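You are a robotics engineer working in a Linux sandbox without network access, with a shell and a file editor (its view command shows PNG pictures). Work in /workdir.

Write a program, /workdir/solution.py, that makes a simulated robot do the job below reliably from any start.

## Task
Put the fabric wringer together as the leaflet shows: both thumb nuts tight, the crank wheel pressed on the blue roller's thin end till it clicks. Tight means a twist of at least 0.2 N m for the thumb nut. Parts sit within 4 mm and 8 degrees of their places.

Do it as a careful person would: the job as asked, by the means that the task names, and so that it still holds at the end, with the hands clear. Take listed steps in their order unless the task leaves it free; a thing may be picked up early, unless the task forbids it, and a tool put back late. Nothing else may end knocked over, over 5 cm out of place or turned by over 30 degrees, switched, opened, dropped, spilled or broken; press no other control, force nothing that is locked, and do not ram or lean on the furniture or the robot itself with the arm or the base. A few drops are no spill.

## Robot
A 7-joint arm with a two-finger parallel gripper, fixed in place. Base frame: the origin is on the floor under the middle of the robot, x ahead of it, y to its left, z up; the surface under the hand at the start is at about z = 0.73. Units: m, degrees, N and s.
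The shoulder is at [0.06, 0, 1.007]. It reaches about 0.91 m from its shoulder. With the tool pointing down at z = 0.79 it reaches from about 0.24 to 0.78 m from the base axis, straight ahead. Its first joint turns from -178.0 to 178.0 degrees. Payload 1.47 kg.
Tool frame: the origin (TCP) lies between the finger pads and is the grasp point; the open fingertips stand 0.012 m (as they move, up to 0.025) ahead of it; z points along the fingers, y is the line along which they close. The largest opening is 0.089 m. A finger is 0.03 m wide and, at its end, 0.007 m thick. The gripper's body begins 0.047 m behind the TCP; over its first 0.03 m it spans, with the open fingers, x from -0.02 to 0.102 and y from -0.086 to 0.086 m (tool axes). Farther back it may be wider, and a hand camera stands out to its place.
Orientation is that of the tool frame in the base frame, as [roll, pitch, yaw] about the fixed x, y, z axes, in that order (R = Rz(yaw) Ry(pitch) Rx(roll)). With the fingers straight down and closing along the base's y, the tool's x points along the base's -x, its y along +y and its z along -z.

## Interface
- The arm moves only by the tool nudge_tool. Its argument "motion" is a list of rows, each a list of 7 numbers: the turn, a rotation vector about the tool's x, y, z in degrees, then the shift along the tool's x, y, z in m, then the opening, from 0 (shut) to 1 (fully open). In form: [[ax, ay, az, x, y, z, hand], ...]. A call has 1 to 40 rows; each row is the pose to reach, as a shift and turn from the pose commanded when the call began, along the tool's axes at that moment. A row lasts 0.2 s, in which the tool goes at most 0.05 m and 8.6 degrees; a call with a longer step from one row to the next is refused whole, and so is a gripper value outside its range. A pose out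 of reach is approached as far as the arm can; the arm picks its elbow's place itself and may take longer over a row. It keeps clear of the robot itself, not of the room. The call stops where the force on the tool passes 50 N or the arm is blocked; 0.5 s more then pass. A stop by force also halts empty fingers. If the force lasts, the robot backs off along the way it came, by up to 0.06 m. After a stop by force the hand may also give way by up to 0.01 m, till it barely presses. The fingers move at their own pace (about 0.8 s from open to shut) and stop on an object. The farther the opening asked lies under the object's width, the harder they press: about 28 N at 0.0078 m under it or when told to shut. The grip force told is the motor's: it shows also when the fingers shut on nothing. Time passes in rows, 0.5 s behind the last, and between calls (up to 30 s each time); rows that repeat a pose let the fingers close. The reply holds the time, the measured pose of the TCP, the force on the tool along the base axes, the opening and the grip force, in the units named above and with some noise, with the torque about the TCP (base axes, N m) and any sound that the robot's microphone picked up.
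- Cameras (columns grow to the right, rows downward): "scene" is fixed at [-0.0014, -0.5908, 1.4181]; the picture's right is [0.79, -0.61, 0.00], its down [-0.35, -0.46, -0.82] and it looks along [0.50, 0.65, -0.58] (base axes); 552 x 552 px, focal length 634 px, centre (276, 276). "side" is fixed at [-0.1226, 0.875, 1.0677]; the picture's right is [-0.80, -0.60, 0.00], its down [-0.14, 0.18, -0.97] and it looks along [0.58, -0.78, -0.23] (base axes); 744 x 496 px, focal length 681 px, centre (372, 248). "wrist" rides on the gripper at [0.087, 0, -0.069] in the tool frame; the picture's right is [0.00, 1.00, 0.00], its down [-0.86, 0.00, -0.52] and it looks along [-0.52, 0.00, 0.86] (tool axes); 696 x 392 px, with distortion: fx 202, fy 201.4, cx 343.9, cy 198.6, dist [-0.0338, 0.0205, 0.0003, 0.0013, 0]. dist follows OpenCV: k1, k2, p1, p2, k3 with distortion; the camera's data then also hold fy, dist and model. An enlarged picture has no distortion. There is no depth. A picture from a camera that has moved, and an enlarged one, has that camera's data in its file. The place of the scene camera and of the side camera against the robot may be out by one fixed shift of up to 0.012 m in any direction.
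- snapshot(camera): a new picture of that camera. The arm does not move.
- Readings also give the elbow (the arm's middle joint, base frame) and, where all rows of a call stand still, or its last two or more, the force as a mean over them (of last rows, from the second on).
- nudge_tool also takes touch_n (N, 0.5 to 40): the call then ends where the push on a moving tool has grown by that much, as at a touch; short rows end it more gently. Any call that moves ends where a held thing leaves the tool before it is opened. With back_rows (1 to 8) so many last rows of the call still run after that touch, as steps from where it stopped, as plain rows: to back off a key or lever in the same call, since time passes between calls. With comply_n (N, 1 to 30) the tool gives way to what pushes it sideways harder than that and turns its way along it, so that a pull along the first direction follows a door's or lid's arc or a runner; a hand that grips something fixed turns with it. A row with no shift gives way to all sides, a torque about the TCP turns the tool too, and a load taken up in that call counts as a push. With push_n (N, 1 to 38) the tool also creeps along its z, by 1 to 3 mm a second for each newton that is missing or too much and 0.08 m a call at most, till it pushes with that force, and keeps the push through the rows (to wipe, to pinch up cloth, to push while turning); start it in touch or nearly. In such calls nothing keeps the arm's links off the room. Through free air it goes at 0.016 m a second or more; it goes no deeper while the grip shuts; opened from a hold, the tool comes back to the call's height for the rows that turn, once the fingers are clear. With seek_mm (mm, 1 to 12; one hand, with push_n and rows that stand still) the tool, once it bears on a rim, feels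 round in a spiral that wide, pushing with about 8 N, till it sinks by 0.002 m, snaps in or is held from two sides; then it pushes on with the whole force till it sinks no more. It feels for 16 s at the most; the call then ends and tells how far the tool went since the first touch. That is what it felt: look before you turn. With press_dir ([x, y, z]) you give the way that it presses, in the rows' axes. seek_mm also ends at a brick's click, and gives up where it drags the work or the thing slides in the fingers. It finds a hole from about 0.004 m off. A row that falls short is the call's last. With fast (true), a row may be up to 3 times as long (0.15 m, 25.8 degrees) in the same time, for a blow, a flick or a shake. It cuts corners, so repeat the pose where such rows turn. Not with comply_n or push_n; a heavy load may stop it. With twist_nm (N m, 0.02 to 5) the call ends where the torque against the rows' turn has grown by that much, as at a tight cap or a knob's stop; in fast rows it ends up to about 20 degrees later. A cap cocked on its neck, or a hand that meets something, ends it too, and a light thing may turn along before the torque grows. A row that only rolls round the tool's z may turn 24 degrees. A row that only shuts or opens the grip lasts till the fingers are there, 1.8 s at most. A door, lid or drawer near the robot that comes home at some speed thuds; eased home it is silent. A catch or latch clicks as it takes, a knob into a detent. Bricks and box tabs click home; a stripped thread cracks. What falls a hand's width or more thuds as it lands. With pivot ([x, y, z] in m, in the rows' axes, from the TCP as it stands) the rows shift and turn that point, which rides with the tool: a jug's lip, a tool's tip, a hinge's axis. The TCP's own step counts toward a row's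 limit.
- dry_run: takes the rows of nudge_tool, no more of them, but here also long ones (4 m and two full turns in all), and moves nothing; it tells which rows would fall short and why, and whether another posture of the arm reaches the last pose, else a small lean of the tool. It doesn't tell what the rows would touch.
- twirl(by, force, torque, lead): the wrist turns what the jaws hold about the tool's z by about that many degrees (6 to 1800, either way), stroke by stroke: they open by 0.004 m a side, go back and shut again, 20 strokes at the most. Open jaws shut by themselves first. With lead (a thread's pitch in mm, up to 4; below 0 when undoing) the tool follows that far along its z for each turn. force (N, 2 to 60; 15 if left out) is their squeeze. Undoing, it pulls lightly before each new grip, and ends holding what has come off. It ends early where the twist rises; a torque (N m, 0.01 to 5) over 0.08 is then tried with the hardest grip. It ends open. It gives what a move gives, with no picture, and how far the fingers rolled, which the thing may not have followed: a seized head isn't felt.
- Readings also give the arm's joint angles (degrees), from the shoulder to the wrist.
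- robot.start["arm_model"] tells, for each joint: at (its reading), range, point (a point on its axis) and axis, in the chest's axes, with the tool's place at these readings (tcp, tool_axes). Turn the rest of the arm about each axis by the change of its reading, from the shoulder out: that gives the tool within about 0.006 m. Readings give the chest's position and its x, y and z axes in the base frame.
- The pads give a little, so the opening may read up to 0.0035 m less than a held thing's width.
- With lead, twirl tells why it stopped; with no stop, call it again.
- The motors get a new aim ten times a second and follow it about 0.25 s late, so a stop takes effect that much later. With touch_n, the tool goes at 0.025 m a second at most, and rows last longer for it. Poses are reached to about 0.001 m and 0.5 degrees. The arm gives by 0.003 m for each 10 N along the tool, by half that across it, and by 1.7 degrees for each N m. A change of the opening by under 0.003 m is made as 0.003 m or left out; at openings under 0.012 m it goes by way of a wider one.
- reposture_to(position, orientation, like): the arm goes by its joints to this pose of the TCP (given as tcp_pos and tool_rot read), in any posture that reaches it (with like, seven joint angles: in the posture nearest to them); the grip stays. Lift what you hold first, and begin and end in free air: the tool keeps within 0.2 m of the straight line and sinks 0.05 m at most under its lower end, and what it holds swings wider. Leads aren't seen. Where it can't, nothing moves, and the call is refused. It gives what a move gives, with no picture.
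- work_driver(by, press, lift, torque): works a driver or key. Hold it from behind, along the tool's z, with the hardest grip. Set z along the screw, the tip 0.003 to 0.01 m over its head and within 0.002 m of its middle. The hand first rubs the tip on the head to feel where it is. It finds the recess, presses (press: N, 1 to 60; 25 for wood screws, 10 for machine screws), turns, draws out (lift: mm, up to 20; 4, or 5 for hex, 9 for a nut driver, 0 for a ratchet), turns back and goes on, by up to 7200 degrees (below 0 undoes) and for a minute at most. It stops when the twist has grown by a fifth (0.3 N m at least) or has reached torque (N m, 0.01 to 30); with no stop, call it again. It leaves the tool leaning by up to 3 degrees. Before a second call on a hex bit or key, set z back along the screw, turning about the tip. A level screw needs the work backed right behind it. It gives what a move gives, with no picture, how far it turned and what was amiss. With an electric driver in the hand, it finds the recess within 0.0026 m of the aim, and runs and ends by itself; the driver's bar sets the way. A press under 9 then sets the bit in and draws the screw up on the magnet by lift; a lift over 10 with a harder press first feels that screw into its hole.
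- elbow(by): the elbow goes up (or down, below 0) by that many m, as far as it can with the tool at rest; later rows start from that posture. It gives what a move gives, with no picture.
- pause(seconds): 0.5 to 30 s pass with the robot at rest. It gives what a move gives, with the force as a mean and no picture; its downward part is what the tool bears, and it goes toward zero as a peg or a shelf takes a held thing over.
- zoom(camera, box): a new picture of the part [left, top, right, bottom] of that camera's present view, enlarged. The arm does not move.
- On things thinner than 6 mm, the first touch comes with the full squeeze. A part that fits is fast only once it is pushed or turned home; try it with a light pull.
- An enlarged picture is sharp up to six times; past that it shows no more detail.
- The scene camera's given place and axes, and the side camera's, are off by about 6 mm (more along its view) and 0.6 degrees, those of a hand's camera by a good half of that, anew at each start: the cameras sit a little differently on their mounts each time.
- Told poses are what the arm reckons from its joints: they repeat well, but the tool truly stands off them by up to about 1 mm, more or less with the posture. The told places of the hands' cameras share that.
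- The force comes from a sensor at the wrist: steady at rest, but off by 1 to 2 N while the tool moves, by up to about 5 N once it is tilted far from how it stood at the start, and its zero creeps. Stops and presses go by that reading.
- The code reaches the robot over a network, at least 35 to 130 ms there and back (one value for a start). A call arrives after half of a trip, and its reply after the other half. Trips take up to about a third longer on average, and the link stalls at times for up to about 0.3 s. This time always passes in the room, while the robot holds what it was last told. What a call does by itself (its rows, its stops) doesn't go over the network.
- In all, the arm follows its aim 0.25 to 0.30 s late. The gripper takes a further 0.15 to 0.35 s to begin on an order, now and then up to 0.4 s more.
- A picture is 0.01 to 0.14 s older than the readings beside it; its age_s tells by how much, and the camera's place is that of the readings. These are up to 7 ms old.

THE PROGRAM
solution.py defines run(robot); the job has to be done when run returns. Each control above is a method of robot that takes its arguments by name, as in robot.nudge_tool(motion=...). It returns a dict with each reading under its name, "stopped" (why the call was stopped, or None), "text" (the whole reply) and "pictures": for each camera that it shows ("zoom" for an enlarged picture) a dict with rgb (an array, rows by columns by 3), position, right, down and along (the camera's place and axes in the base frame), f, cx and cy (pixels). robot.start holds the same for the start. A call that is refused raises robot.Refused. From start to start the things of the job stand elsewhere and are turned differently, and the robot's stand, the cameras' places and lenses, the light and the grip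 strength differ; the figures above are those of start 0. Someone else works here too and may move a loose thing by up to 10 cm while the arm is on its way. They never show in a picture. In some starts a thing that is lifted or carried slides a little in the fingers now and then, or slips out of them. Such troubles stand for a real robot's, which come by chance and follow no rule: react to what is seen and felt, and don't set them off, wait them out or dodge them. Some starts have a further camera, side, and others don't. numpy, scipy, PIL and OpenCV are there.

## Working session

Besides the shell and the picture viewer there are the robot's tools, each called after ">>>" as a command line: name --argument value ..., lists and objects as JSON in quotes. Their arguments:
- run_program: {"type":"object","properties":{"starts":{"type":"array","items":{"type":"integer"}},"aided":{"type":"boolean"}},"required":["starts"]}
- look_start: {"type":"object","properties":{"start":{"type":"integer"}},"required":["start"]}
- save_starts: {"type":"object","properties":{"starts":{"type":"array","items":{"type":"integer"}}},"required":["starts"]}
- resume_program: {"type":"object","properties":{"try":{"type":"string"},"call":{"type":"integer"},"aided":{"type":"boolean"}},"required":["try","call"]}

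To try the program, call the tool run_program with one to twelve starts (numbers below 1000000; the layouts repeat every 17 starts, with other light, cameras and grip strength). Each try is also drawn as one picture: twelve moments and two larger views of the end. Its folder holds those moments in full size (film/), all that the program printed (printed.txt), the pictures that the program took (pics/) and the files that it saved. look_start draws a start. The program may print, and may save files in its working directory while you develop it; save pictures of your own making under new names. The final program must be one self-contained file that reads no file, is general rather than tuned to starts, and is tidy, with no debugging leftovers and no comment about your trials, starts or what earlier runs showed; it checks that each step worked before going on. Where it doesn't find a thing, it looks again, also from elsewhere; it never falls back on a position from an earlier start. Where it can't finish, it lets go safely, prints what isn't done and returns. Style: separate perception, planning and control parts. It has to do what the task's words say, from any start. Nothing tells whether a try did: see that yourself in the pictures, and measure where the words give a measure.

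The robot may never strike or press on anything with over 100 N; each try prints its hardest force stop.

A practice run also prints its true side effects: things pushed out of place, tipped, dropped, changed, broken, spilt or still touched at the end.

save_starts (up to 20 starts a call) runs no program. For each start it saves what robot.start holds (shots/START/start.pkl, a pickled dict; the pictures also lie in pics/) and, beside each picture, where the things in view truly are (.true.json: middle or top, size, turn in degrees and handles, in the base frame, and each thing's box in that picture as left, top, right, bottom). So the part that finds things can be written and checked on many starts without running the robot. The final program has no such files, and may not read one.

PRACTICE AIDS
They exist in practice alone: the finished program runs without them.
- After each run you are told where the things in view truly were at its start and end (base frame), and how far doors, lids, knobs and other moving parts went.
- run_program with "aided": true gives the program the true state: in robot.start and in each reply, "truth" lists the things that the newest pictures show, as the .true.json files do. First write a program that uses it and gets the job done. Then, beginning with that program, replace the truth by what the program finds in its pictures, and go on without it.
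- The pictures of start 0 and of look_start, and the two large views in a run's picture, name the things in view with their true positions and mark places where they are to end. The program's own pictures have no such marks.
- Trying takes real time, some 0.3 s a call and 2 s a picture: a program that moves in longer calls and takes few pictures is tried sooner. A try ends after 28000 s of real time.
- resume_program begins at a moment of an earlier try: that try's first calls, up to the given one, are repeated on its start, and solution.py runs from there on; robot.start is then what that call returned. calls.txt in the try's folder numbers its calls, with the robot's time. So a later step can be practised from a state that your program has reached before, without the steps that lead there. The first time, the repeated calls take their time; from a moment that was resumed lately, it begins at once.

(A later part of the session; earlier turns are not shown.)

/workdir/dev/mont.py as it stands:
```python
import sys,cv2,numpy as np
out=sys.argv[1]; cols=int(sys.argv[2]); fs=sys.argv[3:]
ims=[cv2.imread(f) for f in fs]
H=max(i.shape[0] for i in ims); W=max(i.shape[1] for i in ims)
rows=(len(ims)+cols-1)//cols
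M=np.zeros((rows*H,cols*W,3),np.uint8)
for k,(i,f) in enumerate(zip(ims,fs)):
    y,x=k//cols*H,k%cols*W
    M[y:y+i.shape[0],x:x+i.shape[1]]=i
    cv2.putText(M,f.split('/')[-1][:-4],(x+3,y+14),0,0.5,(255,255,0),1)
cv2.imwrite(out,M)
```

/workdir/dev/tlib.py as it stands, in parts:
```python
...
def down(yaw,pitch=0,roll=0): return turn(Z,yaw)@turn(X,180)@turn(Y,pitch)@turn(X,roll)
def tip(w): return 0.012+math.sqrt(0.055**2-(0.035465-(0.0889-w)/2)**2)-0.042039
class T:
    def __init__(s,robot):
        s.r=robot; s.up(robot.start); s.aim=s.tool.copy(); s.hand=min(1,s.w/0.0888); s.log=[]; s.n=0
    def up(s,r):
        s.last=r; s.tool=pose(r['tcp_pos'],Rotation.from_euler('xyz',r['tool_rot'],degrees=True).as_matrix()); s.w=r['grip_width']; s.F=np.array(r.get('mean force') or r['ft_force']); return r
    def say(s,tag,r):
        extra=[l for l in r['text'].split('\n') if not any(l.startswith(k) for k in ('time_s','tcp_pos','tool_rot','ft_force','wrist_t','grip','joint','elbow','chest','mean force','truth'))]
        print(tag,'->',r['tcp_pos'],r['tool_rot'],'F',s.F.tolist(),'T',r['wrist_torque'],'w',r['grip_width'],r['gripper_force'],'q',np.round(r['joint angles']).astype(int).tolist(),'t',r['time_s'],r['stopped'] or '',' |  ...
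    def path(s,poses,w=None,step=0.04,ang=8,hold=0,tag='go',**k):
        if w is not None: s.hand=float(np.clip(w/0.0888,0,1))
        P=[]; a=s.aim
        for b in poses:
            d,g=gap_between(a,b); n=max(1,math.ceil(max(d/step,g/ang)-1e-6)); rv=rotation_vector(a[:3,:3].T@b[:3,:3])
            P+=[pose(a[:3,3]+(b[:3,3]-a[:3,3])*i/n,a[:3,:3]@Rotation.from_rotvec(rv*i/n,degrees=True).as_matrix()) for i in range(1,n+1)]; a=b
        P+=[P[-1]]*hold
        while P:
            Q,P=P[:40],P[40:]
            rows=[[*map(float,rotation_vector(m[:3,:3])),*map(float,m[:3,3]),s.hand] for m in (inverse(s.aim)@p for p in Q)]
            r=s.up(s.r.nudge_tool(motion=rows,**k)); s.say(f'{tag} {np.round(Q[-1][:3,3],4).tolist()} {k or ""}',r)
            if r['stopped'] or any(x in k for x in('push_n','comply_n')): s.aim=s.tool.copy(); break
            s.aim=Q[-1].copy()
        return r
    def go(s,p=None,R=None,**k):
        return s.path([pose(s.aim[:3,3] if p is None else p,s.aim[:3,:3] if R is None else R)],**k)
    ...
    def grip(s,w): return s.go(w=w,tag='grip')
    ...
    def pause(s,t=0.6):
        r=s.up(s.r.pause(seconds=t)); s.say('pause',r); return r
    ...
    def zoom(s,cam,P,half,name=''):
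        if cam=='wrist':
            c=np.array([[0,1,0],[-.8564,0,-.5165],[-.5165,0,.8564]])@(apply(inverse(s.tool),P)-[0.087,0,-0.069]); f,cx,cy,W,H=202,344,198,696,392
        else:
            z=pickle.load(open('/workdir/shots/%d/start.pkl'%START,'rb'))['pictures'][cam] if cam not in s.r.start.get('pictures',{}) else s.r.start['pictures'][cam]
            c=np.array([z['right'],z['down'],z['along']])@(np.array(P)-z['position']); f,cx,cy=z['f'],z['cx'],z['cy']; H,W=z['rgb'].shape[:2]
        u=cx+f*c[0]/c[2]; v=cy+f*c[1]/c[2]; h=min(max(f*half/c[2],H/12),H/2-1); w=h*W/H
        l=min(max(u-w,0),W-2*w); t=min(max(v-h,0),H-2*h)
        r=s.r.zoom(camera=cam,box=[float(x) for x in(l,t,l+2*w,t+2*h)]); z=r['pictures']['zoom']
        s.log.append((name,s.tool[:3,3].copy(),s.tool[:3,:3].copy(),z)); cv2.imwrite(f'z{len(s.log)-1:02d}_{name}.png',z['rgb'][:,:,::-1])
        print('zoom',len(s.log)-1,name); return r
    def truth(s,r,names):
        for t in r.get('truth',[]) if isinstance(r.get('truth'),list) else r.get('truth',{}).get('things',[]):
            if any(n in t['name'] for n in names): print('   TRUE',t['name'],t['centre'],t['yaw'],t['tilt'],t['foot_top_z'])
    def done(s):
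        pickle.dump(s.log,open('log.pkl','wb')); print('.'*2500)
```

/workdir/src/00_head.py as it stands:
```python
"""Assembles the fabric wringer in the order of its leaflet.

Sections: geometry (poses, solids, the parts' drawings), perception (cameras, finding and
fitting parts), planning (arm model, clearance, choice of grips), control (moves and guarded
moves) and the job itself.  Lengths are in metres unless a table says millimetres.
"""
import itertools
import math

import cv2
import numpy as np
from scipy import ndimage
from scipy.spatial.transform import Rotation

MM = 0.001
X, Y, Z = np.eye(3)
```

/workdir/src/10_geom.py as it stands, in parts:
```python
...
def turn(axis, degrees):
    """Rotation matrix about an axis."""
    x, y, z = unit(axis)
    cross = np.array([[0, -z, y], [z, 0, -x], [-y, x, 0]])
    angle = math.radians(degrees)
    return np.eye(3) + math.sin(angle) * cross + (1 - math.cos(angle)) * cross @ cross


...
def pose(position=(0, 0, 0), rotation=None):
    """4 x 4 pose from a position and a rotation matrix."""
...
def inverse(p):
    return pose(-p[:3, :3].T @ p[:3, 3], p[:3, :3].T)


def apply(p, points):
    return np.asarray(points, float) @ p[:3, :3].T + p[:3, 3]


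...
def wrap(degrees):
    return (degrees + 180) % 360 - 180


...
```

```bash
cd /workdir; cut -c1-330 runs/007_start0/printed.txt; python3 dev/mont.py dev/m.png 4 runs/007_start0/z*.png
```

```text
go [0.4, 0.0, 1.05]  -> [0.3998, 0.0001, 1.0494] [-179.9, -0.1, -180.0] F [0.2, -0.1, 0.1] T [0.02, 0.03, 0.0] w 0.0888 0.0 q [-77, -54, 49, 126, 38, 95, 141] t 1.4  
rep -> [0.3999, -0.0001, 1.0499] [179.8, 0.1, 90.0] F [-0.1, 0.2, 0.0] T [-0.03, -0.01, 0.0] w 0.0888 0.0 q [13, -28, -10, 129, -5, 78, -85] t 6.6  
go [0.438, -0.248, 0.859]  -> [0.4384, -0.2471, 0.859] [180.0, 0.0, 90.0] F [0.0, 0.1, 0.0] T [-0.02, -0.01, 0.0] w 0.0748 0.0 q [2, 7, -36, 130, 5, 45, -127] t 9.6  
go [0.438, -0.248, 0.7639]  -> [0.4378, -0.2481, 0.7642] [-179.9, 0.0, 89.9] F [0.1, -0.4, 0.1] T [0.05, 0.01, 0.0] w 0.0748 0.1 q [-1, 21, -31, 132, 20, 32, -138] t 10.8  
pause -> [0.4378, -0.2475, 0.7643] [-179.9, 0.0, 90.0] F [0.09, -0.06, -0.03] T [-0.01, 0.01, 0.0] w 0.0748 0.1 q [-1, 21, -31, 132, 20, 32, -138] t 12.0  
grip [0.438, -0.248, 0.7639]  -> [0.4384, -0.2479, 0.7643] [180.0, 0.0, 90.0] F [0.0, -0.07, 0.3] T [-0.05, 0.07, 0.01] w 0.056 27.7 q [-1, 21, -31, 132, 20, 32, -138] t 14.7  
go [0.438, -0.248, 0.839]  -> [0.4377, -0.2476, 0.8388] [-179.9, 0.0, 90.0] F [-0.1, 0.1, -1.0] T [-0.03, -0.02, 0.0] w 0.056 27.3 q [3, 10, -37, 131, 8, 42, -129] t 15.8  
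pause -> [0.4376, -0.248, 0.8389] [-179.9, 0.0, 90.0] F [0.07, -0.03, -0.96] T [-0.02, 0.0, 0.0] w 0.056 27.8 q [3, 9, -37, 131, 8, 42, -129] t 17.0  
zoom 0 pan
go [0.438, -0.248, 0.969]  -> [0.438, -0.2479, 0.9685] [-179.8, 0.0, 90.1] F [0.2, 0.2, -1.2] T [-0.04, 0.02, -0.01] w 0.056 27.3 q [4, -4, -36, 120, -3, 63, -121] t 18.5  
go [0.499, 0.082, 0.969]  -> [0.4995, 0.0808, 0.9695] [-180.0, 0.0, 90.0] F [0.2, 0.0, -0.8] T [-0.02, 0.02, 0.0] w 0.056 27.6 q [21, -4, -10, 121, -1, 63, -79] t 21.7  
go [0.499, 0.082, 0.791]  -> [0.4993, 0.0819, 0.7912] [-180.0, 0.0, 90.0] F [-0.3, -0.1, -0.7] T [0.01, -0.04, 0.0] w 0.056 27.7 q [24, 13, -13, 133, 5, 34, -83] t 24.1  
pause -> [0.4993, 0.0818, 0.7912] [-180.0, 0.0, 90.0] F [-0.13, -0.02, -0.65] T [-0.02, -0.03, -0.01] w 0.056 27.5 q [24, 13, -13, 133, 5, 34, -83] t 25.3  
zoom 1 pan
go [0.499, 0.082, 0.771] {'touch_n': 4} -> [0.4994, 0.0823, 0.786] [-179.9, 0.1, 90.0] F [0.1, 0.0, -0.5] T [-0.02, 0.01, 0.0] w 0.056 28.1 q [23, 14, -12, 133, 5, 33, -83] t 26.9 stopped in row 3: the force on the tool changed by as much as was asked; the commanded pose now lies on the row's line, as far along as the tool got s
pause -> [0.4996, 0.0824, 0.7864] [-180.0, 0.0, 90.0] F [0.01, 0.01, -0.65] T [-0.03, 0.0, 0.0] w 0.056 27.8 q [23, 14, -12, 133, 6, 33, -83] t 28.1  
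go [0.4994, 0.0823, 0.786]  -> [0.4996, 0.0824, 0.7863] [-180.0, 0.0, 90.0] F [0.01, -0.02, -0.63] T [0.01, -0.01, 0.0] w 0.056 28.1 q [23, 14, -12, 133, 6, 33, -83] t 29.3  
grip [0.4994, 0.0823, 0.786]  -> [0.4997, 0.0824, 0.7865] [-180.0, 0.0, 90.0] F [-0.01, 0.0, -0.06] T [0.01, 0.0, 0.0] w 0.0704 0.1 q [23, 14, -12, 133, 6, 33, -83] t 30.5  
go [0.4994, 0.0823, 0.976]  -> [0.4991, 0.0813, 0.9758] [-180.0, 0.0, 90.0] F [-0.3, 0.0, -0.2] T [0.01, -0.04, 0.0] w 0.0704 0.1 q [23, -5, -12, 121, -1, 64, -78] t 32.1  
go [0.4994, 0.0823, 0.976]  -> [0.4993, 0.0814, 0.9759] [-180.0, 0.0, 90.0] F [-0.1, 0.04, 0.29] T [-0.01, 0.0, 0.0] w 0.0704 0.1 q [23, -5, -12, 120, -1, 64, -79] t 33.3  
zoom 2 pan
   TRUE wringer frame [0.499, 0.102, 0.819] -90.0 0 [0.739, 0.899]
   TRUE drip pan [0.499, 0.101, 0.762] -90.0 5 [0.752, 0.773]
go [0.404, 0.214, 0.969]  -> [0.4029, 0.2133, 0.9692] [179.8, -0.2, 44.9] F [-0.1, -0.2, 0.1] T [0.01, -0.02, -0.01] w 0.0364 0.0 q [28, -13, 3, 130, 1, 62, -14] t 35.2  
go [0.404, 0.214, 0.774]  -> [0.4041, 0.2136, 0.7746] [179.9, -0.1, 45.0] F [-0.1, 0.0, 0.5] T [0.0, -0.03, -0.01] w 0.0364 0.0 q [28, 9, 4, 143, -2, 28, -12] t 36.8  
pause -> [0.4036, 0.2137, 0.7744] [179.9, -0.2, 45.0] F [-0.01, -0.12, 0.3] T [0.01, -0.01, 0.0] w 0.0364 0.1 q [28, 9, 4, 143, -2, 28, -12] t 38.0  
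grip [0.404, 0.214, 0.774]  -> [0.4036, 0.2137, 0.7743] [179.9, -0.2, 45.0] F [-0.04, -0.17, 0.3] T [0.01, 0.0, 0.0] w 0.0211 27.6 q [28, 9, 4, 143, -2, 28, -12] t 39.8  
go [0.404, 0.214, 0.969]  -> [0.4032, 0.2139, 0.935] [179.9, -0.3, 45.0] F [-0.1, -0.3, -0.5] T [0.03, 0.0, 0.0] w 0.0 21.4 q [27, -11, 5, 134, 1, 56, -14] t 41.2 stopped in row 5: the held thing left the tool; the commanded pose is now the measured one stopped in row 5: the held thing left the tool; the commanded pose is now th
pause -> [0.4036, 0.2135, 0.9352] [179.9, -0.2, 45.0] F [-0.06, -0.14, 0.18] T [0.03, -0.01, -0.01] w 0.0 21.4 q [27, -10, 5, 134, 1, 56, -14] t 42.4  
zoom 3 bearing
go [0.499, 0.207, 0.969]  -> [0.4991, 0.2068, 0.9685] [179.9, 0.1, -0.2] F [-0.1, 0.0, -0.2] T [0.0, -0.02, 0.0] w 0.0 21.5 q [22, 3, 3, 113, 0, 64, 26] t 44.4  
go [0.499, 0.207, 0.914]  -> [0.4991, 0.2066, 0.9137] [179.9, 0.0, 0.0] F [0.1, -0.3, 0.3] T [0.04, 0.01, 0.0] w 0.0 21.3 q [22, 6, 3, 119, -1, 55, 26] t 45.4  
pause -> [0.499, 0.2066, 0.9142] [179.9, 0.0, 0.0] F [0.13, -0.15, 0.31] T [0.02, 0.01, 0.0] w 0.0 21.4 q [22, 6, 3, 119, -1, 55, 26] t 46.5  
zoom 4 bearing
zoom 5 bearing
go [0.499, 0.207, 0.839] {'touch_n': 5} -> [0.4992, 0.2068, 0.8967] [179.9, 0.0, 0.0] F [-0.5, -0.4, 1.2] T [0.02, -0.02, 0.0] w 0.0 20.8 q [22, 8, 4, 120, -1, 53, 26] t 48.8 stopped in row 7: the force on the tool changed by as much as was asked; the commanded pose now lies on the row's line, as far along as the tool got stoppe
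pause -> [0.4993, 0.2068, 0.8967] [179.9, 0.0, 0.0] F [-0.16, -0.14, 0.62] T [0.03, 0.0, 0.0] w 0.0 20.9 q [22, 8, 4, 120, -1, 53, 26] t 50.0  
go [0.4992, 0.2068, 0.8997]  -> [0.499, 0.2069, 0.8999] [179.9, 0.0, 0.0] F [-0.1, 0.1, 0.2] T [-0.01, -0.01, 0.0] w 0.0 21.1 q [22, 7, 4, 120, -1, 53, 26] t 50.8  
go [0.499, 0.2063, 0.912]  -> [0.4986, 0.2062, 0.9122] [179.9, -0.1, -0.1] F [1.7, -1.0, 0.0] T [0.01, -0.04, 0.01] w 0.0 21.0 q [22, 6, 4, 119, -1, 55, 26] t 51.5  
go [0.499, 0.2063, 0.839] {'touch_n': 5} -> [0.499, 0.2061, 0.8967] [179.9, 0.0, 0.0] F [0.7, 0.0, 1.1] T [0.0, -0.01, 0.0] w 0.0 21.0 q [22, 8, 4, 120, -1, 53, 26] t 53.4 stopped in row 6: the force on the tool changed by as much as was asked; the commanded pose now lies on the row's line, as far along as the tool got stopped i
pause -> [0.499, 0.2061, 0.8967] [179.9, 0.0, 0.0] F [0.38, -0.07, 0.82] T [0.0, -0.03, 0.01] w 0.0 21.0 q [22, 8, 4, 120, -1, 53, 26] t 54.6  
go [0.499, 0.2061, 0.8997]  -> [0.4989, 0.2059, 0.8999] [179.9, 0.0, 0.0] F [0.5, 0.0, 0.0] T [0.01, 0.0, 0.0] w 0.0 20.8 q [22, 7, 4, 120, -1, 53, 26] t 55.4  
go [0.499, 0.2077, 0.912]  -> [0.4988, 0.2083, 0.9132] [-180.0, -0.2, 0.0] F [2.1, 0.1, 1.0] T [0.03, -0.03, 0.0] w 0.0 21.1 q [22, 6, 4, 119, -1, 55, 26] t 56.2  
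go [0.499, 0.2077, 0.839] {'touch_n': 5} -> [0.4988, 0.2077, 0.8966] [179.9, 0.0, 0.0] F [-0.5, -0.7, 1.8] T [0.03, -0.04, -0.01] w 0.0 20.9 q [22, 8, 4, 120, -1, 53, 26] t 58.1 stopped in row 7: the force on the tool changed by as much as was asked; the commanded pose now lies on the row's line, as far along as the tool got sto
pause -> [0.4988, 0.2078, 0.8966] [179.9, 0.0, 0.0] F [0.09, -0.17, 0.74] T [0.02, -0.01, -0.01] w 0.0 22.6 q [22, 8, 4, 120, -1, 53, 26] t 59.3  
go [0.4988, 0.2077, 0.8996]  -> [0.4989, 0.2079, 0.8997] [179.9, 0.0, 0.0] F [0.3, -0.2, 0.2] T [0.03, -0.01, 0.0] w 0.0 21.0 q [22, 7, 4, 120, -1, 53, 26] t 60.1  
go [0.4997, 0.207, 0.912]  -> [0.4995, 0.2072, 0.912] [179.9, 0.0, 0.0] F [-0.2, -0.1, 0.1] T [0.01, -0.04, 0.0] w 0.0 21.2 q [22, 6, 4, 119, -1, 55, 26] t 60.9  
go [0.4997, 0.207, 0.839] {'touch_n': 5} -> [0.4998, 0.2071, 0.8968] [179.9, 0.0, 0.0] F [-0.1, -0.1, 1.4] T [0.01, 0.0, 0.0] w 0.0 20.5 q [22, 8, 4, 120, -1, 53, 26] t 62.8 stopped in row 6: the force on the tool changed by as much as was asked; the commanded pose now lies on the row's line, as far along as the tool got stopped
pause -> [0.4998, 0.2071, 0.8968] [179.9, 0.0, 0.0] F [0.03, -0.06, 0.62] T [0.01, 0.01, 0.0] w 0.0 21.1 q [22, 8, 4, 120, -1, 53, 26] t 64.0  
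go [0.4998, 0.2071, 0.8998]  -> [0.5, 0.2074, 0.9] [179.9, 0.0, 0.0] F [-0.2, 0.0, 0.3] T [0.01, -0.03, 0.0] w 0.0 20.5 q [22, 8, 4, 120, -1, 53, 26] t 64.8  
go [0.4983, 0.207, 0.912]  -> [0.4986, 0.2068, 0.9126] [179.9, -0.2, -0.1] F [2.2, -0.2, 0.8] T [0.04, -0.03, 0.0] w 0.0 22.8 q [22, 6, 4, 119, -1, 55, 26] t 65.7  
go [0.4983, 0.207, 0.839] {'touch_n': 5} -> [0.4986, 0.2063, 0.8998] [179.9, 0.0, 0.0] F [2.2, 0.1, -0.7] T [-0.01, -0.01, -0.01] w 0.0 22.7 q [22, 7, 4, 120, -1, 53, 26] t 67.2 stopped in row 5: the force on the tool changed by as much as was asked; the commanded pose now lies on the row's line, as far along as the tool got sto
pause -> [0.4984, 0.2069, 0.9009] [179.9, -0.1, 0.0] F [2.55, -0.43, 0.17] T [0.03, -0.03, 0.0] w 0.0 22.2 q [22, 7, 4, 120, -1, 53, 26] t 68.4  
go [0.4986, 0.2063, 0.9028]  -> [0.4984, 0.2071, 0.9039] [179.9, -0.1, 0.0] F [2.6, -0.7, -1.1] T [0.02, -0.04, 0.0] w 0.0 22.7 q [22, 7, 4, 120, -1, 54, 26] t 69.2  
go [0.4997, 0.2063, 0.912]  -> [0.4986, 0.2075, 0.9129] [179.9, 0.0, 0.0] F [-0.3, 0.3, 0.2] T [-0.03, -0.04, -0.01] w 0.0 20.8 q [22, 6, 4, 119, -1, 55, 26] t 70.0  
go [0.4997, 0.2063, 0.839] {'touch_n': 5} -> [0.4997, 0.2073, 0.8967] [179.9, 0.0, 0.0] F [0.0, -0.2, 0.7] T [0.03, -0.04, 0.0] w 0.0 21.0 q [22, 8, 4, 120, -1, 53, 26] t 72.0 stopped in row 7: the force on the tool changed by as much as was asked; the commanded pose now lies on the row's line, as far along as the tool got stopp
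pause -> [0.4995, 0.2072, 0.8967] [179.9, 0.0, 0.0] F [-0.08, -0.08, 0.58] T [0.02, -0.02, 0.0] w 0.0 21.0 q [22, 8, 4, 120, -1, 53, 26] t 73.2  
go [0.4997, 0.2073, 0.8997]  -> [0.4993, 0.2072, 0.8999] [179.9, 0.0, 0.0] F [-0.2, -0.2, 0.2] T [0.02, -0.04, 0.0] w 0.0 21.2 q [22, 7, 4, 120, -1, 53, 26] t 74.0  
go [0.4983, 0.2077, 0.912]  -> [0.4985, 0.2077, 0.912] [179.9, -0.1, -0.1] F [1.8, -0.3, 0.4] T [0.05, -0.04, -0.01] w 0.0 22.6 q [22, 6, 4, 119, -1, 55, 26] t 74.8  
go [0.4983, 0.2077, 0.839] {'touch_n': 5} -> [0.4982, 0.2079, 0.8968] [179.9, 0.0, 0.0] F [1.5, 0.0, 1.1] T [0.02, -0.02, -0.01] w 0.0 21.9 q [21, 8, 4, 120, -1, 53, 26] t 76.6 stopped in row 6: the force on the tool changed by as much as was asked; the commanded pose now lies on the row's line, as far along as the tool got stop
pause -> [0.4982, 0.2079, 0.8968] [179.9, 0.0, 0.0] F [0.65, -0.19, 0.79] T [0.02, -0.02, 0.0] w 0.0 22.2 q [21, 8, 4, 120, -1, 53, 26] t 77.8  
zoom 6 bearing
zoom 7 bearing
go [0.4982, 0.2079, 0.8988]  -> [0.4983, 0.2072, 0.8983] [179.9, 0.0, -0.1] F [2.5, -0.6, -1.0] T [0.02, -0.05, 0.01] w 0.0 21.5 q [21, 7, 4, 120, -1, 53, 26] t 78.9  
grip [0.4982, 0.2079, 0.8988]  -> [0.4977, 0.2078, 0.8985] [179.9, 0.0, -0.1] F [0.8, -0.36, 0.05] T [0.03, -0.01, -0.01] w 0.0321 0.0 q [22, 7, 4, 120, -1, 53, 26] t 80.3  
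pause -> [0.4977, 0.2078, 0.8984] [179.9, 0.0, -0.1] F [-0.12, -0.07, 0.17] T [0.02, -0.02, -0.01] w 0.0321 0.1 q [22, 7, 4, 120, -1, 53, 26] t 81.9  
go [0.4982, 0.2079, 1.0088]  -> [0.497, 0.2071, 1.0085] [179.9, -0.1, -0.1] F [0.1, -0.1, -0.1] T [0.01, 0.02, 0.0] w 0.0321 0.2 q [21, 1, 4, 109, 0, 70, 26] t 83.1  
zoom 8 bearing
   TRUE wringer frame [0.498, 0.102, 0.819] -90.0 0 [0.739, 0.899]
   TRUE brass bearing [0.402, 0.242, 0.748] -12.0 0 [0.739, 0.757]
   TRUE brass bearing [0.297, 0.074, 0.748] -68.0 0 [0.739, 0.757]
go [0.298, 0.074, 0.969]  -> [0.2977, 0.073, 0.9683] [180.0, -0.3, 22.0] F [0.1, -0.1, 0.4] T [0.01, 0.02, -0.01] w 0.036 0.0 q [20, -47, -3, 155, -2, 72, -3] t 85.3  
go [0.298, 0.074, 0.774]  -> [0.298, 0.073, 0.7747] [-179.9, 0.0, 21.9] F [-0.5, -1.2, 4.7] T [0.16, 0.01, 0.0] w 0.036 0.1 q [20, -18, -4, 173, -2, 24, -3] t 86.9  
pause -> [0.2978, 0.073, 0.7747] [-179.9, -0.2, 21.8] F [0.55, -0.89, 3.17] T [0.11, 0.0, -0.02] w 0.036 0.1 q [20, -18, -4, 174, -2, 24, -3] t 88.1  
grip [0.298, 0.074, 0.774]  -> [0.2968, 0.0732, 0.7747] [-179.8, -0.3, 21.9] F [-0.55, -0.84, 3.85] T [0.07, -0.01, 0.01] w 0.0211 27.8 q [20, -18, -4, 174, -2, 24, -4] t 89.5  
go [0.298, 0.074, 0.969]  -> [0.2969, 0.0729, 0.9684] [-179.9, -0.2, 21.8] F [0.1, 0.2, 0.0] T [-0.03, 0.01, -0.01] w 0.0211 27.5 q [21, -47, -3, 155, -2, 72, -2] t 91.1  
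pause -> [0.2972, 0.073, 0.9687] [-179.9, -0.3, 21.8] F [0.08, 0.07, -0.36] T [-0.01, 0.0, -0.01] w 0.0211 27.6 q [21, -47, -3, 155, -2, 72, -2] t 92.3  
zoom 9 bearing
go [0.499, -0.003, 0.969]  -> [0.499, -0.0045, 0.9692] [-179.8, 0.0, -0.2] F [0.1, -0.3, 0.0] T [0.01, 0.0, -0.02] w 0.0211 28.0 q [12, -6, -12, 123, -1, 63, 1] t 94.2  
go [0.499, -0.003, 0.914]  -> [0.4989, -0.0038, 0.9134] [180.0, 0.1, -0.2] F [0.1, -0.1, -0.3] T [0.01, 0.03, 0.0] w 0.0211 27.7 q [12, -2, -12, 128, 0, 54, 0] t 95.2  
pause -> [0.4987, -0.0037, 0.9138] [180.0, 0.2, -0.2] F [-0.02, 0.0, -0.38] T [0.0, 0.01, -0.01] w 0.0211 27.9 q [12, -2, -12, 128, 0, 54, 0] t 96.4  
zoom 10 bearing
zoom 11 bearing
go [0.499, -0.003, 0.839] {'touch_n': 5} -> [0.4985, -0.0035, 0.8519] [180.0, 0.1, -0.2] F [-0.6, 0.1, 0.4] T [0.0, -0.05, 0.01] w 0.0211 28.1 q [12, 4, -12, 133, 1, 43, -1] t 100.8 stopped in row 18: the force on the tool changed by as much as was asked; the commanded pose now lies on the row's line, as far along as the tool go
pause -> [0.4985, -0.0035, 0.8519] [180.0, 0.1, -0.2] F [-0.41, 0.19, 0.15] T [-0.01, -0.03, 0.0] w 0.0211 27.8 q [12, 4, -12, 133, 1, 43, -1] t 102.0  
zoom 12 bearing
zoom 13 bearing
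go [0.4985, -0.0035, 0.8539]  -> [0.4981, -0.0034, 0.8538] [180.0, 0.2, -0.2] F [-0.1, 0.2, -0.5] T [-0.01, -0.02, 0.0] w 0.0211 27.7 q [12, 4, -12, 133, 1, 44, -1] t 103.0  
grip [0.4985, -0.0035, 0.8539]  -> [0.4982, -0.0034, 0.8539] [180.0, 0.2, -0.2] F [-0.08, 0.09, -0.13] T [-0.03, -0.01, -0.01] w 0.0323 0.0 q [12, 4, -12, 133, 1, 44, -1] t 104.2  
pause -> [0.4981, -0.0034, 0.8538] [180.0, 0.2, -0.2] F [-0.08, 0.08, 0.08] T [-0.02, -0.01, -0.01] w 0.0323 0.0 q [12, 4, -12, 133, 1, 44, -1] t 105.8  
go [0.4985, -0.0035, 0.9639]  -> [0.498, -0.0036, 0.9636] [180.0, 0.1, -0.1] F [-0.2, -0.2, -0.1] T [0.03, -0.03, 0.0] w 0.0323 0.1 q [12, -6, -12, 124, -1, 62, 1] t 107.0  
zoom 14 bearing
   TRUE wringer frame [0.498, 0.102, 0.819] -90.0 0 [0.739, 0.899]
   TRUE brass bearing [0.402, 0.242, 0.748] -12.0 0 [0.739, 0.757]
   TRUE brass bearing [0.498, -0.002, 0.775] -90.0 0 [0.766, 0.784]
..........................................................................................................................................................................................................................................................................................................................................
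```

View /workdir/dev/m.png

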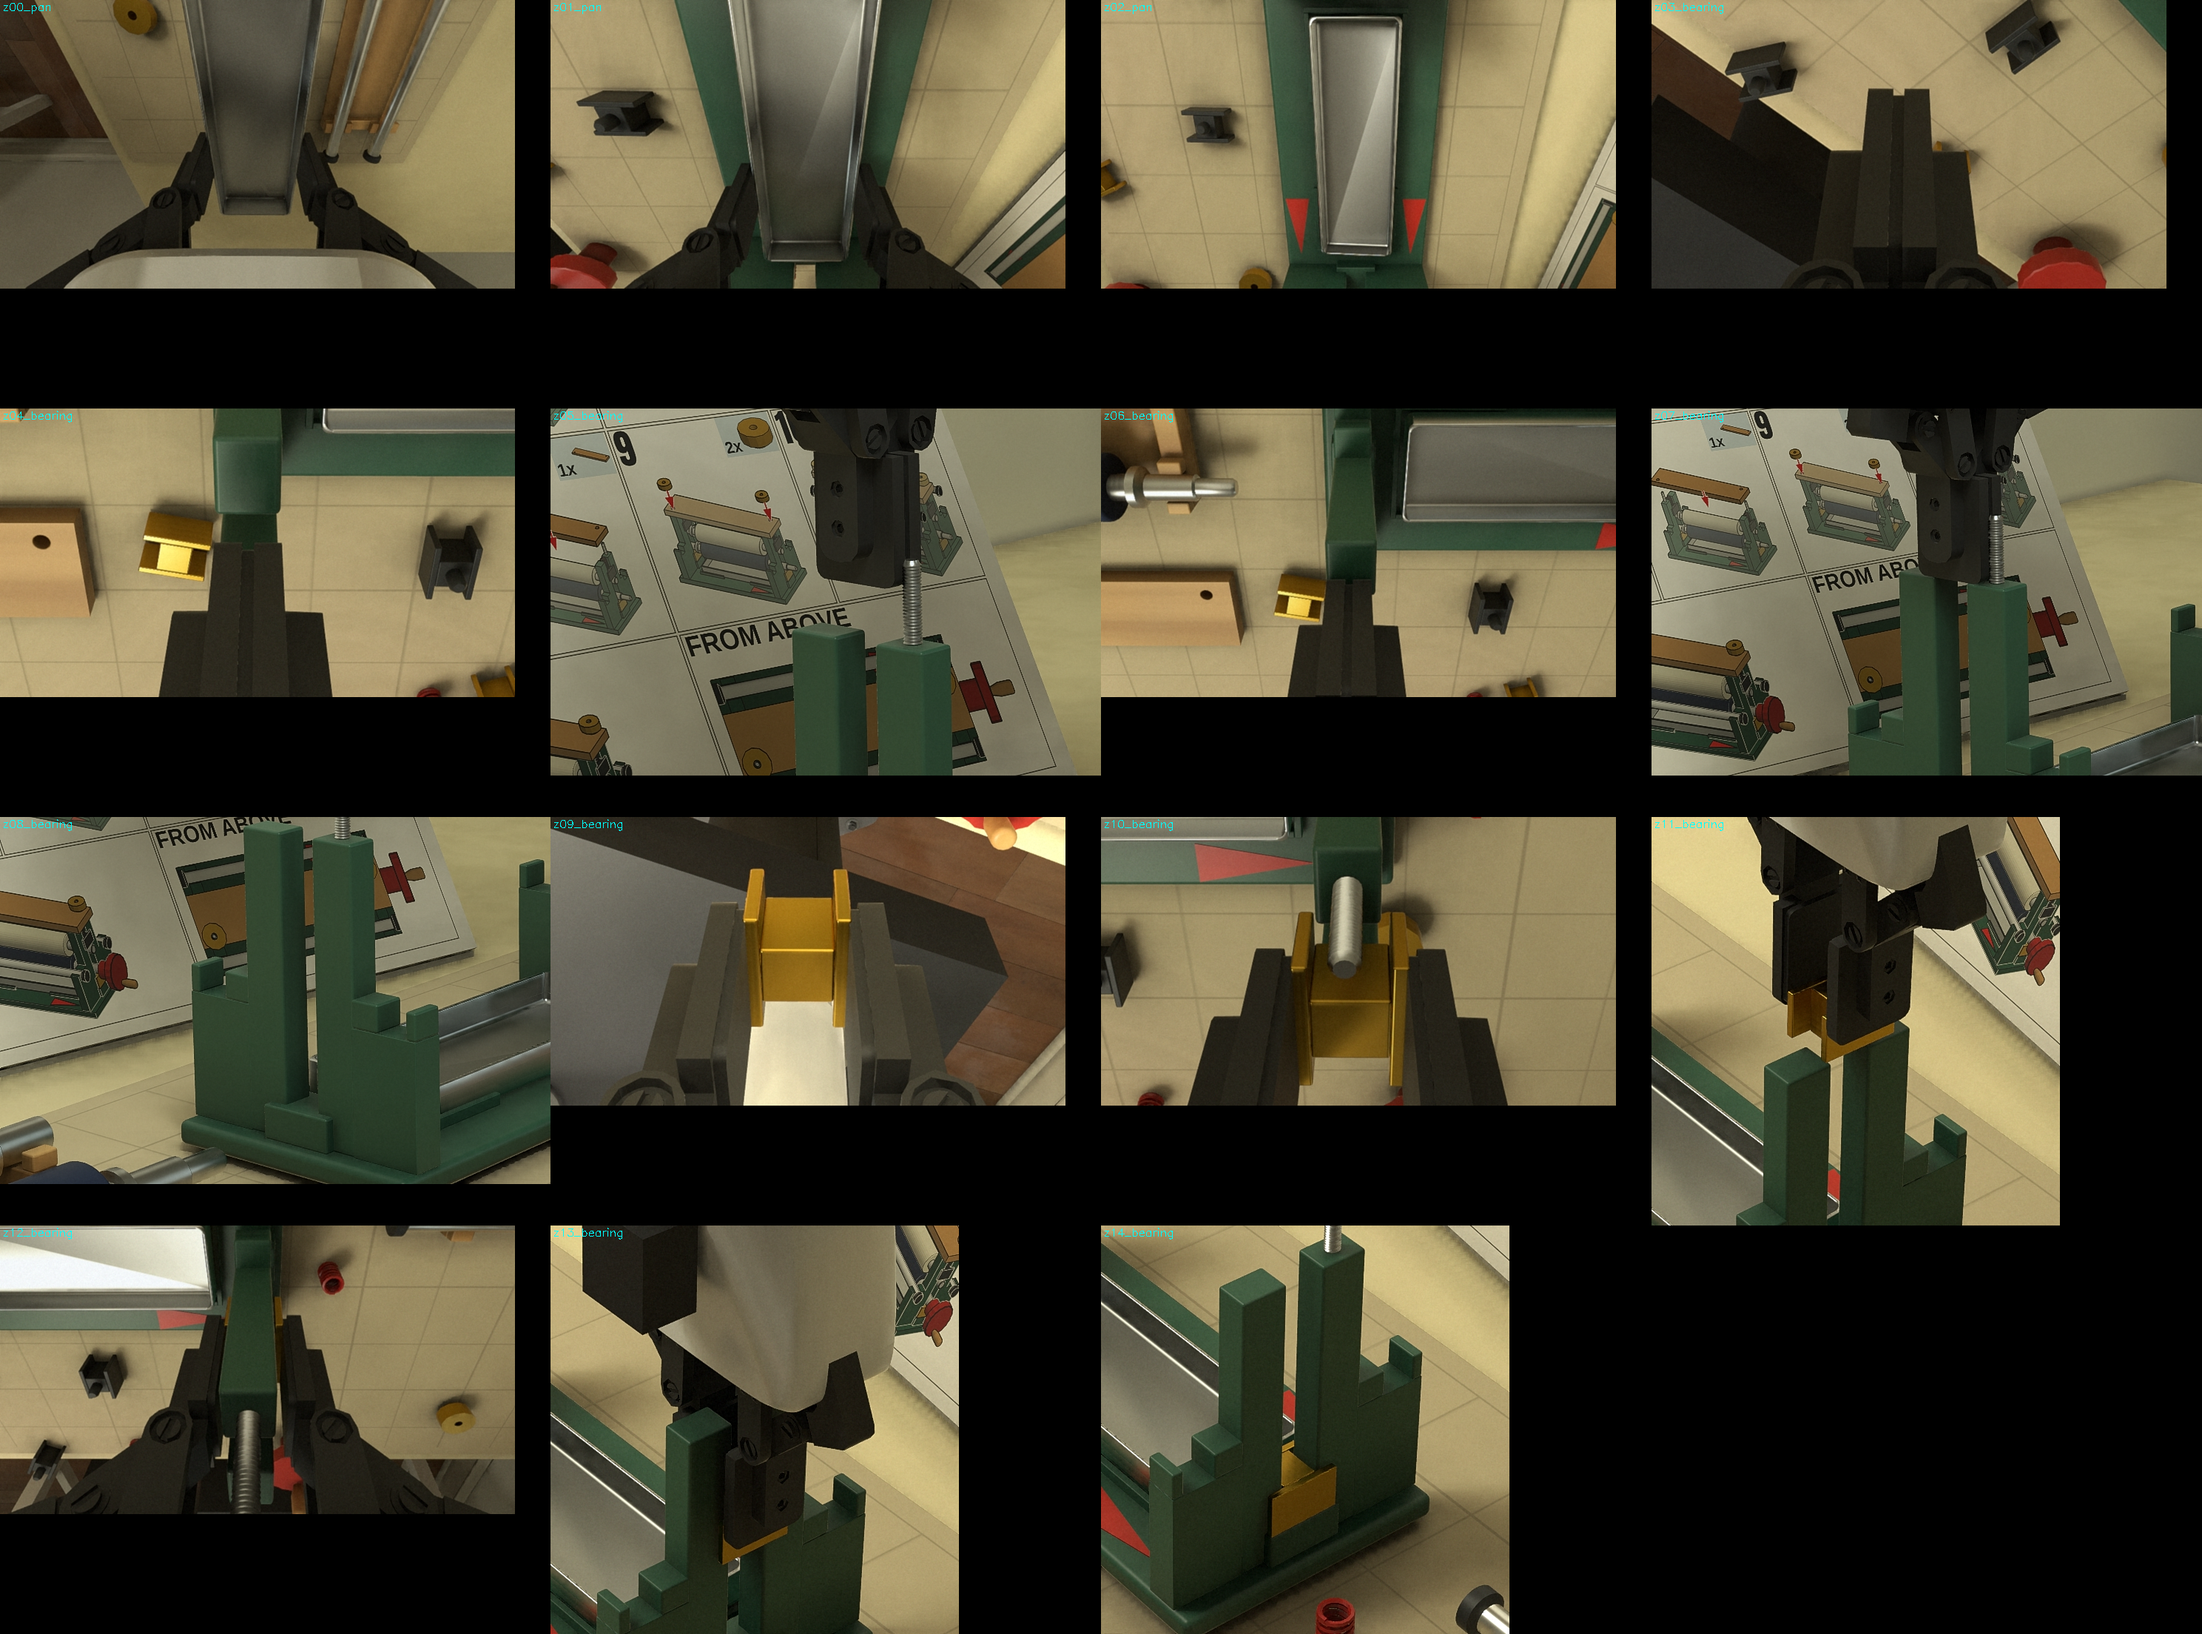

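```bash
cd /workdir; tail -4 runs/007_start0/calls.txt; grep -a 'stopped in row' runs/007_start0/printed.txt | sed 's/.*t [0-9.]* stopped/stopped/' | cut -c1-400 | sort | uniq -c | head -5
python3 - <<'EOF'
s=open('/workdir/dev/tlib.py').read()
a=s.index("        print(tag,'->'"); b=s.index("    def path")
s=s[:a]+"""        ex=' | '.join(l for l in extra if not l.startswith('stopped in row') and l.strip())
        st=(r['stopped'] or '').replace('the force on the tool changed by as much as was asked','TOUCH').split('; the commanded')[0].replace('stopped in ','')
        if s.quiet and not st and not ex and np.linalg.norm(s.F)<s.quiet and tag.startswith('go'): return
        p=(apply(inverse(F),s.tool[:3,3])*1000).round(1).tolist()
        print(tag.split(' [')[0],p,'F',s.F.round(1).tolist(),'T',r['wrist_torque'],'w',r['grip_width'],round(r['gripper_force']),st[:200],ex[:400],'#',s.n)
"""+s[b:]
s=s.replace("s.n=0","s.quiet=3").replace("s.r=robot;","s.r=robot; s.n=0;").replace("s.last=r;","s.last=r; s.n+=1;").replace("print('zoom',len(s.log)-1,name); return r","s.n+=1; return r")
s=s.replace("    def truth(","""    def where(s,name,near,cam='scene'):
        r=s.r.snapshot(camera=cam); s.n+=1; L=r['truth'] if isinstance(r['truth'],list) else r['truth']['things']
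        t=min((t for t in L if name in t['name']),key=lambda t:np.linalg.norm(np.array(t['centre'][:2])-near[:2])); print('   AT',t['name'],t['centre'],t['yaw'],t['tilt']); return t
    def truth(""")
open('/workdir/dev/tlib.py','w').write(s)
EOF
cat > dev/t2.py <<'EOF'
START=0
def run(robot):
    x=T(robot)
    try: job(x)
    finally: x.done()
F=pose([0.4985,0.102,0.739],turn(Z,-90))
def fp(a,b,c): return apply(F,np.array([a,b,c])*MM)
def pick(x,P,R,w,z,wo=0.014):
    x.go([*x.aim[:2,3],0.98]); x.go([*P[:2],0.98],R,w=w+wo); x.go([*P[:2],z+0.02]); x.go([*P[:2],z],touch_n=4,step=0.005); x.grip(0); r=x.go([*P[:2],0.98],step=0.03); x.pause()
    return x.w>0.005
def insert(x,a,b,z0,z1,zok):
    for k,d in enumerate([(0,0),(1,0),(-1,0),(0,1),(0,-1),(1,1),(-1,-1),(1,-1),(-1,1)]):
        x.go(fp(a+.8*d[0],b+.8*d[1],z0)); x.go(fp(a+.8*d[0],b+.8*d[1],z1),touch_n=5,step=0.005)
        if x.tool[2,3]<0.739+zok*MM: return True
def job(x):
    P=np.array([0.402,0.242])
    while not pick(x,P,down(x.where('bearing',P,'side')['yaw']+90-180*0),0.021,0.739+0.010+0.025): P=np.array(x.where('bearing',P,'side')['centre'][:2])
    x.go(fp(-105,0,240),down(0)); insert(x,-105,0,175,115,120); x.grip(0.032); x.by([0,0,0.12])
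    x.truth(x.zoom('side',fp(-105,0,60),0.07,'bearing'),['bearing','frame','pan'])
    for name,P,z in (('blue',(0.489,0.407-0.02),52.5),('white',(0.561,0.407-0.02),88.5)):
        pick(x,np.array(P),down(90),0.036,0.764+0.012,0.012)
        x.zoom('side',x.tool[:3,3],0.12,name)
        x.go(fp(20,0,240)); insert(x,20,0,160,z+5,z+20); x.pause(); x.grip(0.05); x.by([0,0,0.18])
        x.truth(x.zoom('side',fp(0,0,60),0.12,name),[name,'frame'])
    for (bx,by,yaw),e in (((0.393,0.116,-91),-1),((0.28,0.197,60),1)):
        pick(x,np.array([bx,by]),down(wrap(2*(yaw+90))/2),0.021,0.739+0.008+0.025)
        x.go(fp(e*105,0,240),down(0)); x.go(fp(e*105,0,175)); x.zoom('wrist',fp(e*105,0,135),0.03,'block')
        insert(x,e*105,0,173,120,140); x.pause(); x.grip(0.030); x.by([0,0,0.11])
        x.truth(x.zoom('side' if e<0 else 'scene',fp(e*105,0,110),0.05,'block'),['block','frame'])
    for P,e in (((0.293,0.111),-1),((0.482,-0.05),1)):
        pick(x,np.array(P),down(0 if e<0 else 90),0.014,0.739+0.015+0.025)
        x.go(fp(e*105,0,240),down(0)); x.go(fp(e*105,0,180)); x.zoom('wrist',fp(e*105,0,135),0.03,'spring')
        insert(x,e*105,0,180,150,163); x.pause(); x.grip(0.024); x.by([0,0,0.08])
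        x.truth(x.zoom('side' if e<0 else 'scene',fp(e*105,0,120),0.04,'spring'),['spring','frame'])
    pick(x,np.array([0.389,0.407]),down(90),0.056,0.739+0.002+tip(0.056))
    x.go(fp(0,0,240)); x.go(fp(0,0,190)); x.zoom('wrist',fp(-105,-17,160),0.03,'bar')
    insert(x,0,0,188,150,165); x.pause(); x.grip(0.07); x.by([0,0,0.08])
    x.truth(x.zoom('side',fp(-50,0,120),0.08,'bar'),['bar','frame'])
EOF
cat src/00_head.py src/10_geom.py dev/tlib.py dev/t2.py > solution.py
```

```text
84 104.2 s nudge_tool
85 105.8 s pause
86 107.0 s nudge_tool
87 107.1 s zoom
      1 stopped in row 18: the force on the tool changed by as much as was asked; the commanded pose now lies on the row's line, as far along as the tool got stopped in row 18: the force on the tool changed by as much as was asked; the commanded pose now lies on the row's line, as far along as the tool got
      1 stopped in row 3: the force on the tool changed by as much as was asked; the commanded pose now lies on the row's line, as far along as the tool got stopped in row 3: the force on the tool changed by as much as was asked; the commanded pose now lies on the row's line, as far along as the tool got
      1 stopped in row 5: the force on the tool changed by as much as was asked; the commanded pose now lies on the row's line, as far along as the tool got stopped in row 5: the force on the tool changed by as much as was asked; the commanded pose now lies on the row's line, as far along as the tool got
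      1 stopped in row 5: the held thing left the tool; the commanded pose is now the measured one stopped in row 5: the held thing left the tool; the commanded pose is now the measured one
      3 stopped in row 6: the force on the tool changed by as much as was asked; the commanded pose now lies on the row's line, as far along as the tool got stopped in row 6: the force on the tool changed by as much as was asked; the commanded pose now lies on the row's line, as far along as the tool got
```

>>> resume_program --try "007_start0" --call 86 --aided true

```text
start 0: the program ran to its end; ended at 327 s after 161 calls; force stops 1, the hardest at 50 N; side effects: none; picture: runs/008_start0/film.png
truly, at the start (base frame, m): wringer frame middle [0.499, 0.102, 0.819], turned -90.0 degrees; drip pan middle [0.438, -0.228, 0.747], turned -90.0 degrees; blue drive roller middle [0.489, 0.397, 0.764], turned 180.0 degrees; white roller middle [0.561, 0.407, 0.764], turned 180.0 degrees; top bar middle [0.389, 0.407, 0.745], turned -90.0 degrees; brass bearing middle [0.404, 0.214, 0.748], turned -45.0 degrees; pressure block middle [0.28, 0.197, 0.752], turned 60.0 degrees; red spring middle [0.292, 0.11, 0.749], turned -168.0 degrees; guide rod middle [0.523, -0.198, 0.757], turned 0.0 degrees; brass bearing middle [0.298, 0.074, 0.748], turned -68.0 degrees; pressure block middle [0.393, 0.116, 0.752], turned -91.0 degrees; red spring middle [0.482, -0.05, 0.749], turned -165.0 degrees; guide rod middle [0.571, -0.198, 0.757], turned 0.0 degrees; thumb nut middle [0.408, -0.019, 0.746], turned -84.0 degrees; thumb nut middle [0.343, -0.172, 0.746], turned -90.0 degrees; crank wheel middle [0.295, -0.039, 0.767], turned -177.0 degrees
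truly, at the end (base frame, m): wringer frame middle [0.499, 0.102, 0.819], turned -90.0 degrees; drip pan middle [0.499, 0.102, 0.762], turned -90.0 degrees; blue drive roller middle [0.498, 0.092, 0.791], turned 0.0 degrees; white roller middle [0.498, 0.102, 0.827], turned -180.0 degrees; top bar middle [0.499, 0.101, 0.879], turned -90.0 degrees; brass bearing middle [0.499, 0.208, 0.775], turned -89.0 degrees; pressure block middle [0.499, -0.002, 0.847], turned 90.0 degrees; red spring middle [0.499, 0.207, 0.862], turned -164.0 degrees; guide rod middle [0.523, -0.198, 0.757], turned 0.0 degrees; brass bearing middle [0.498, -0.002, 0.775], turned -90.0 degrees; pressure block middle [0.499, 0.208, 0.847], turned -90.0 degrees; red spring middle [0.482, -0.05, 0.749], turned -165.0 degrees; guide rod middle [0.571, -0.198, 0.757], turned 0.0 degrees; thumb nut middle [0.409, -0.019, 0.746], turned -84.0 degrees; thumb nut middle [0.343, -0.172, 0.746], turned -90.0 degrees; crank wheel middle [0.295, -0.039, 0.767], turned -177.0 degrees
........................................................................................................................................................................................................................................................................................................................................................................................................................................................................................................................................................................................................................................................................................................................................................................................................................................................................................................................................................................................................................................................................................................................................................................................................................................................................................................................................................................................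...........................................................................................................................................................................................................................................................................................................................................................................................................................................................................................................................................................................................................................................................................................................................................................................................................................................................................................................................................................................................................................................................................................................................................................................................................
```

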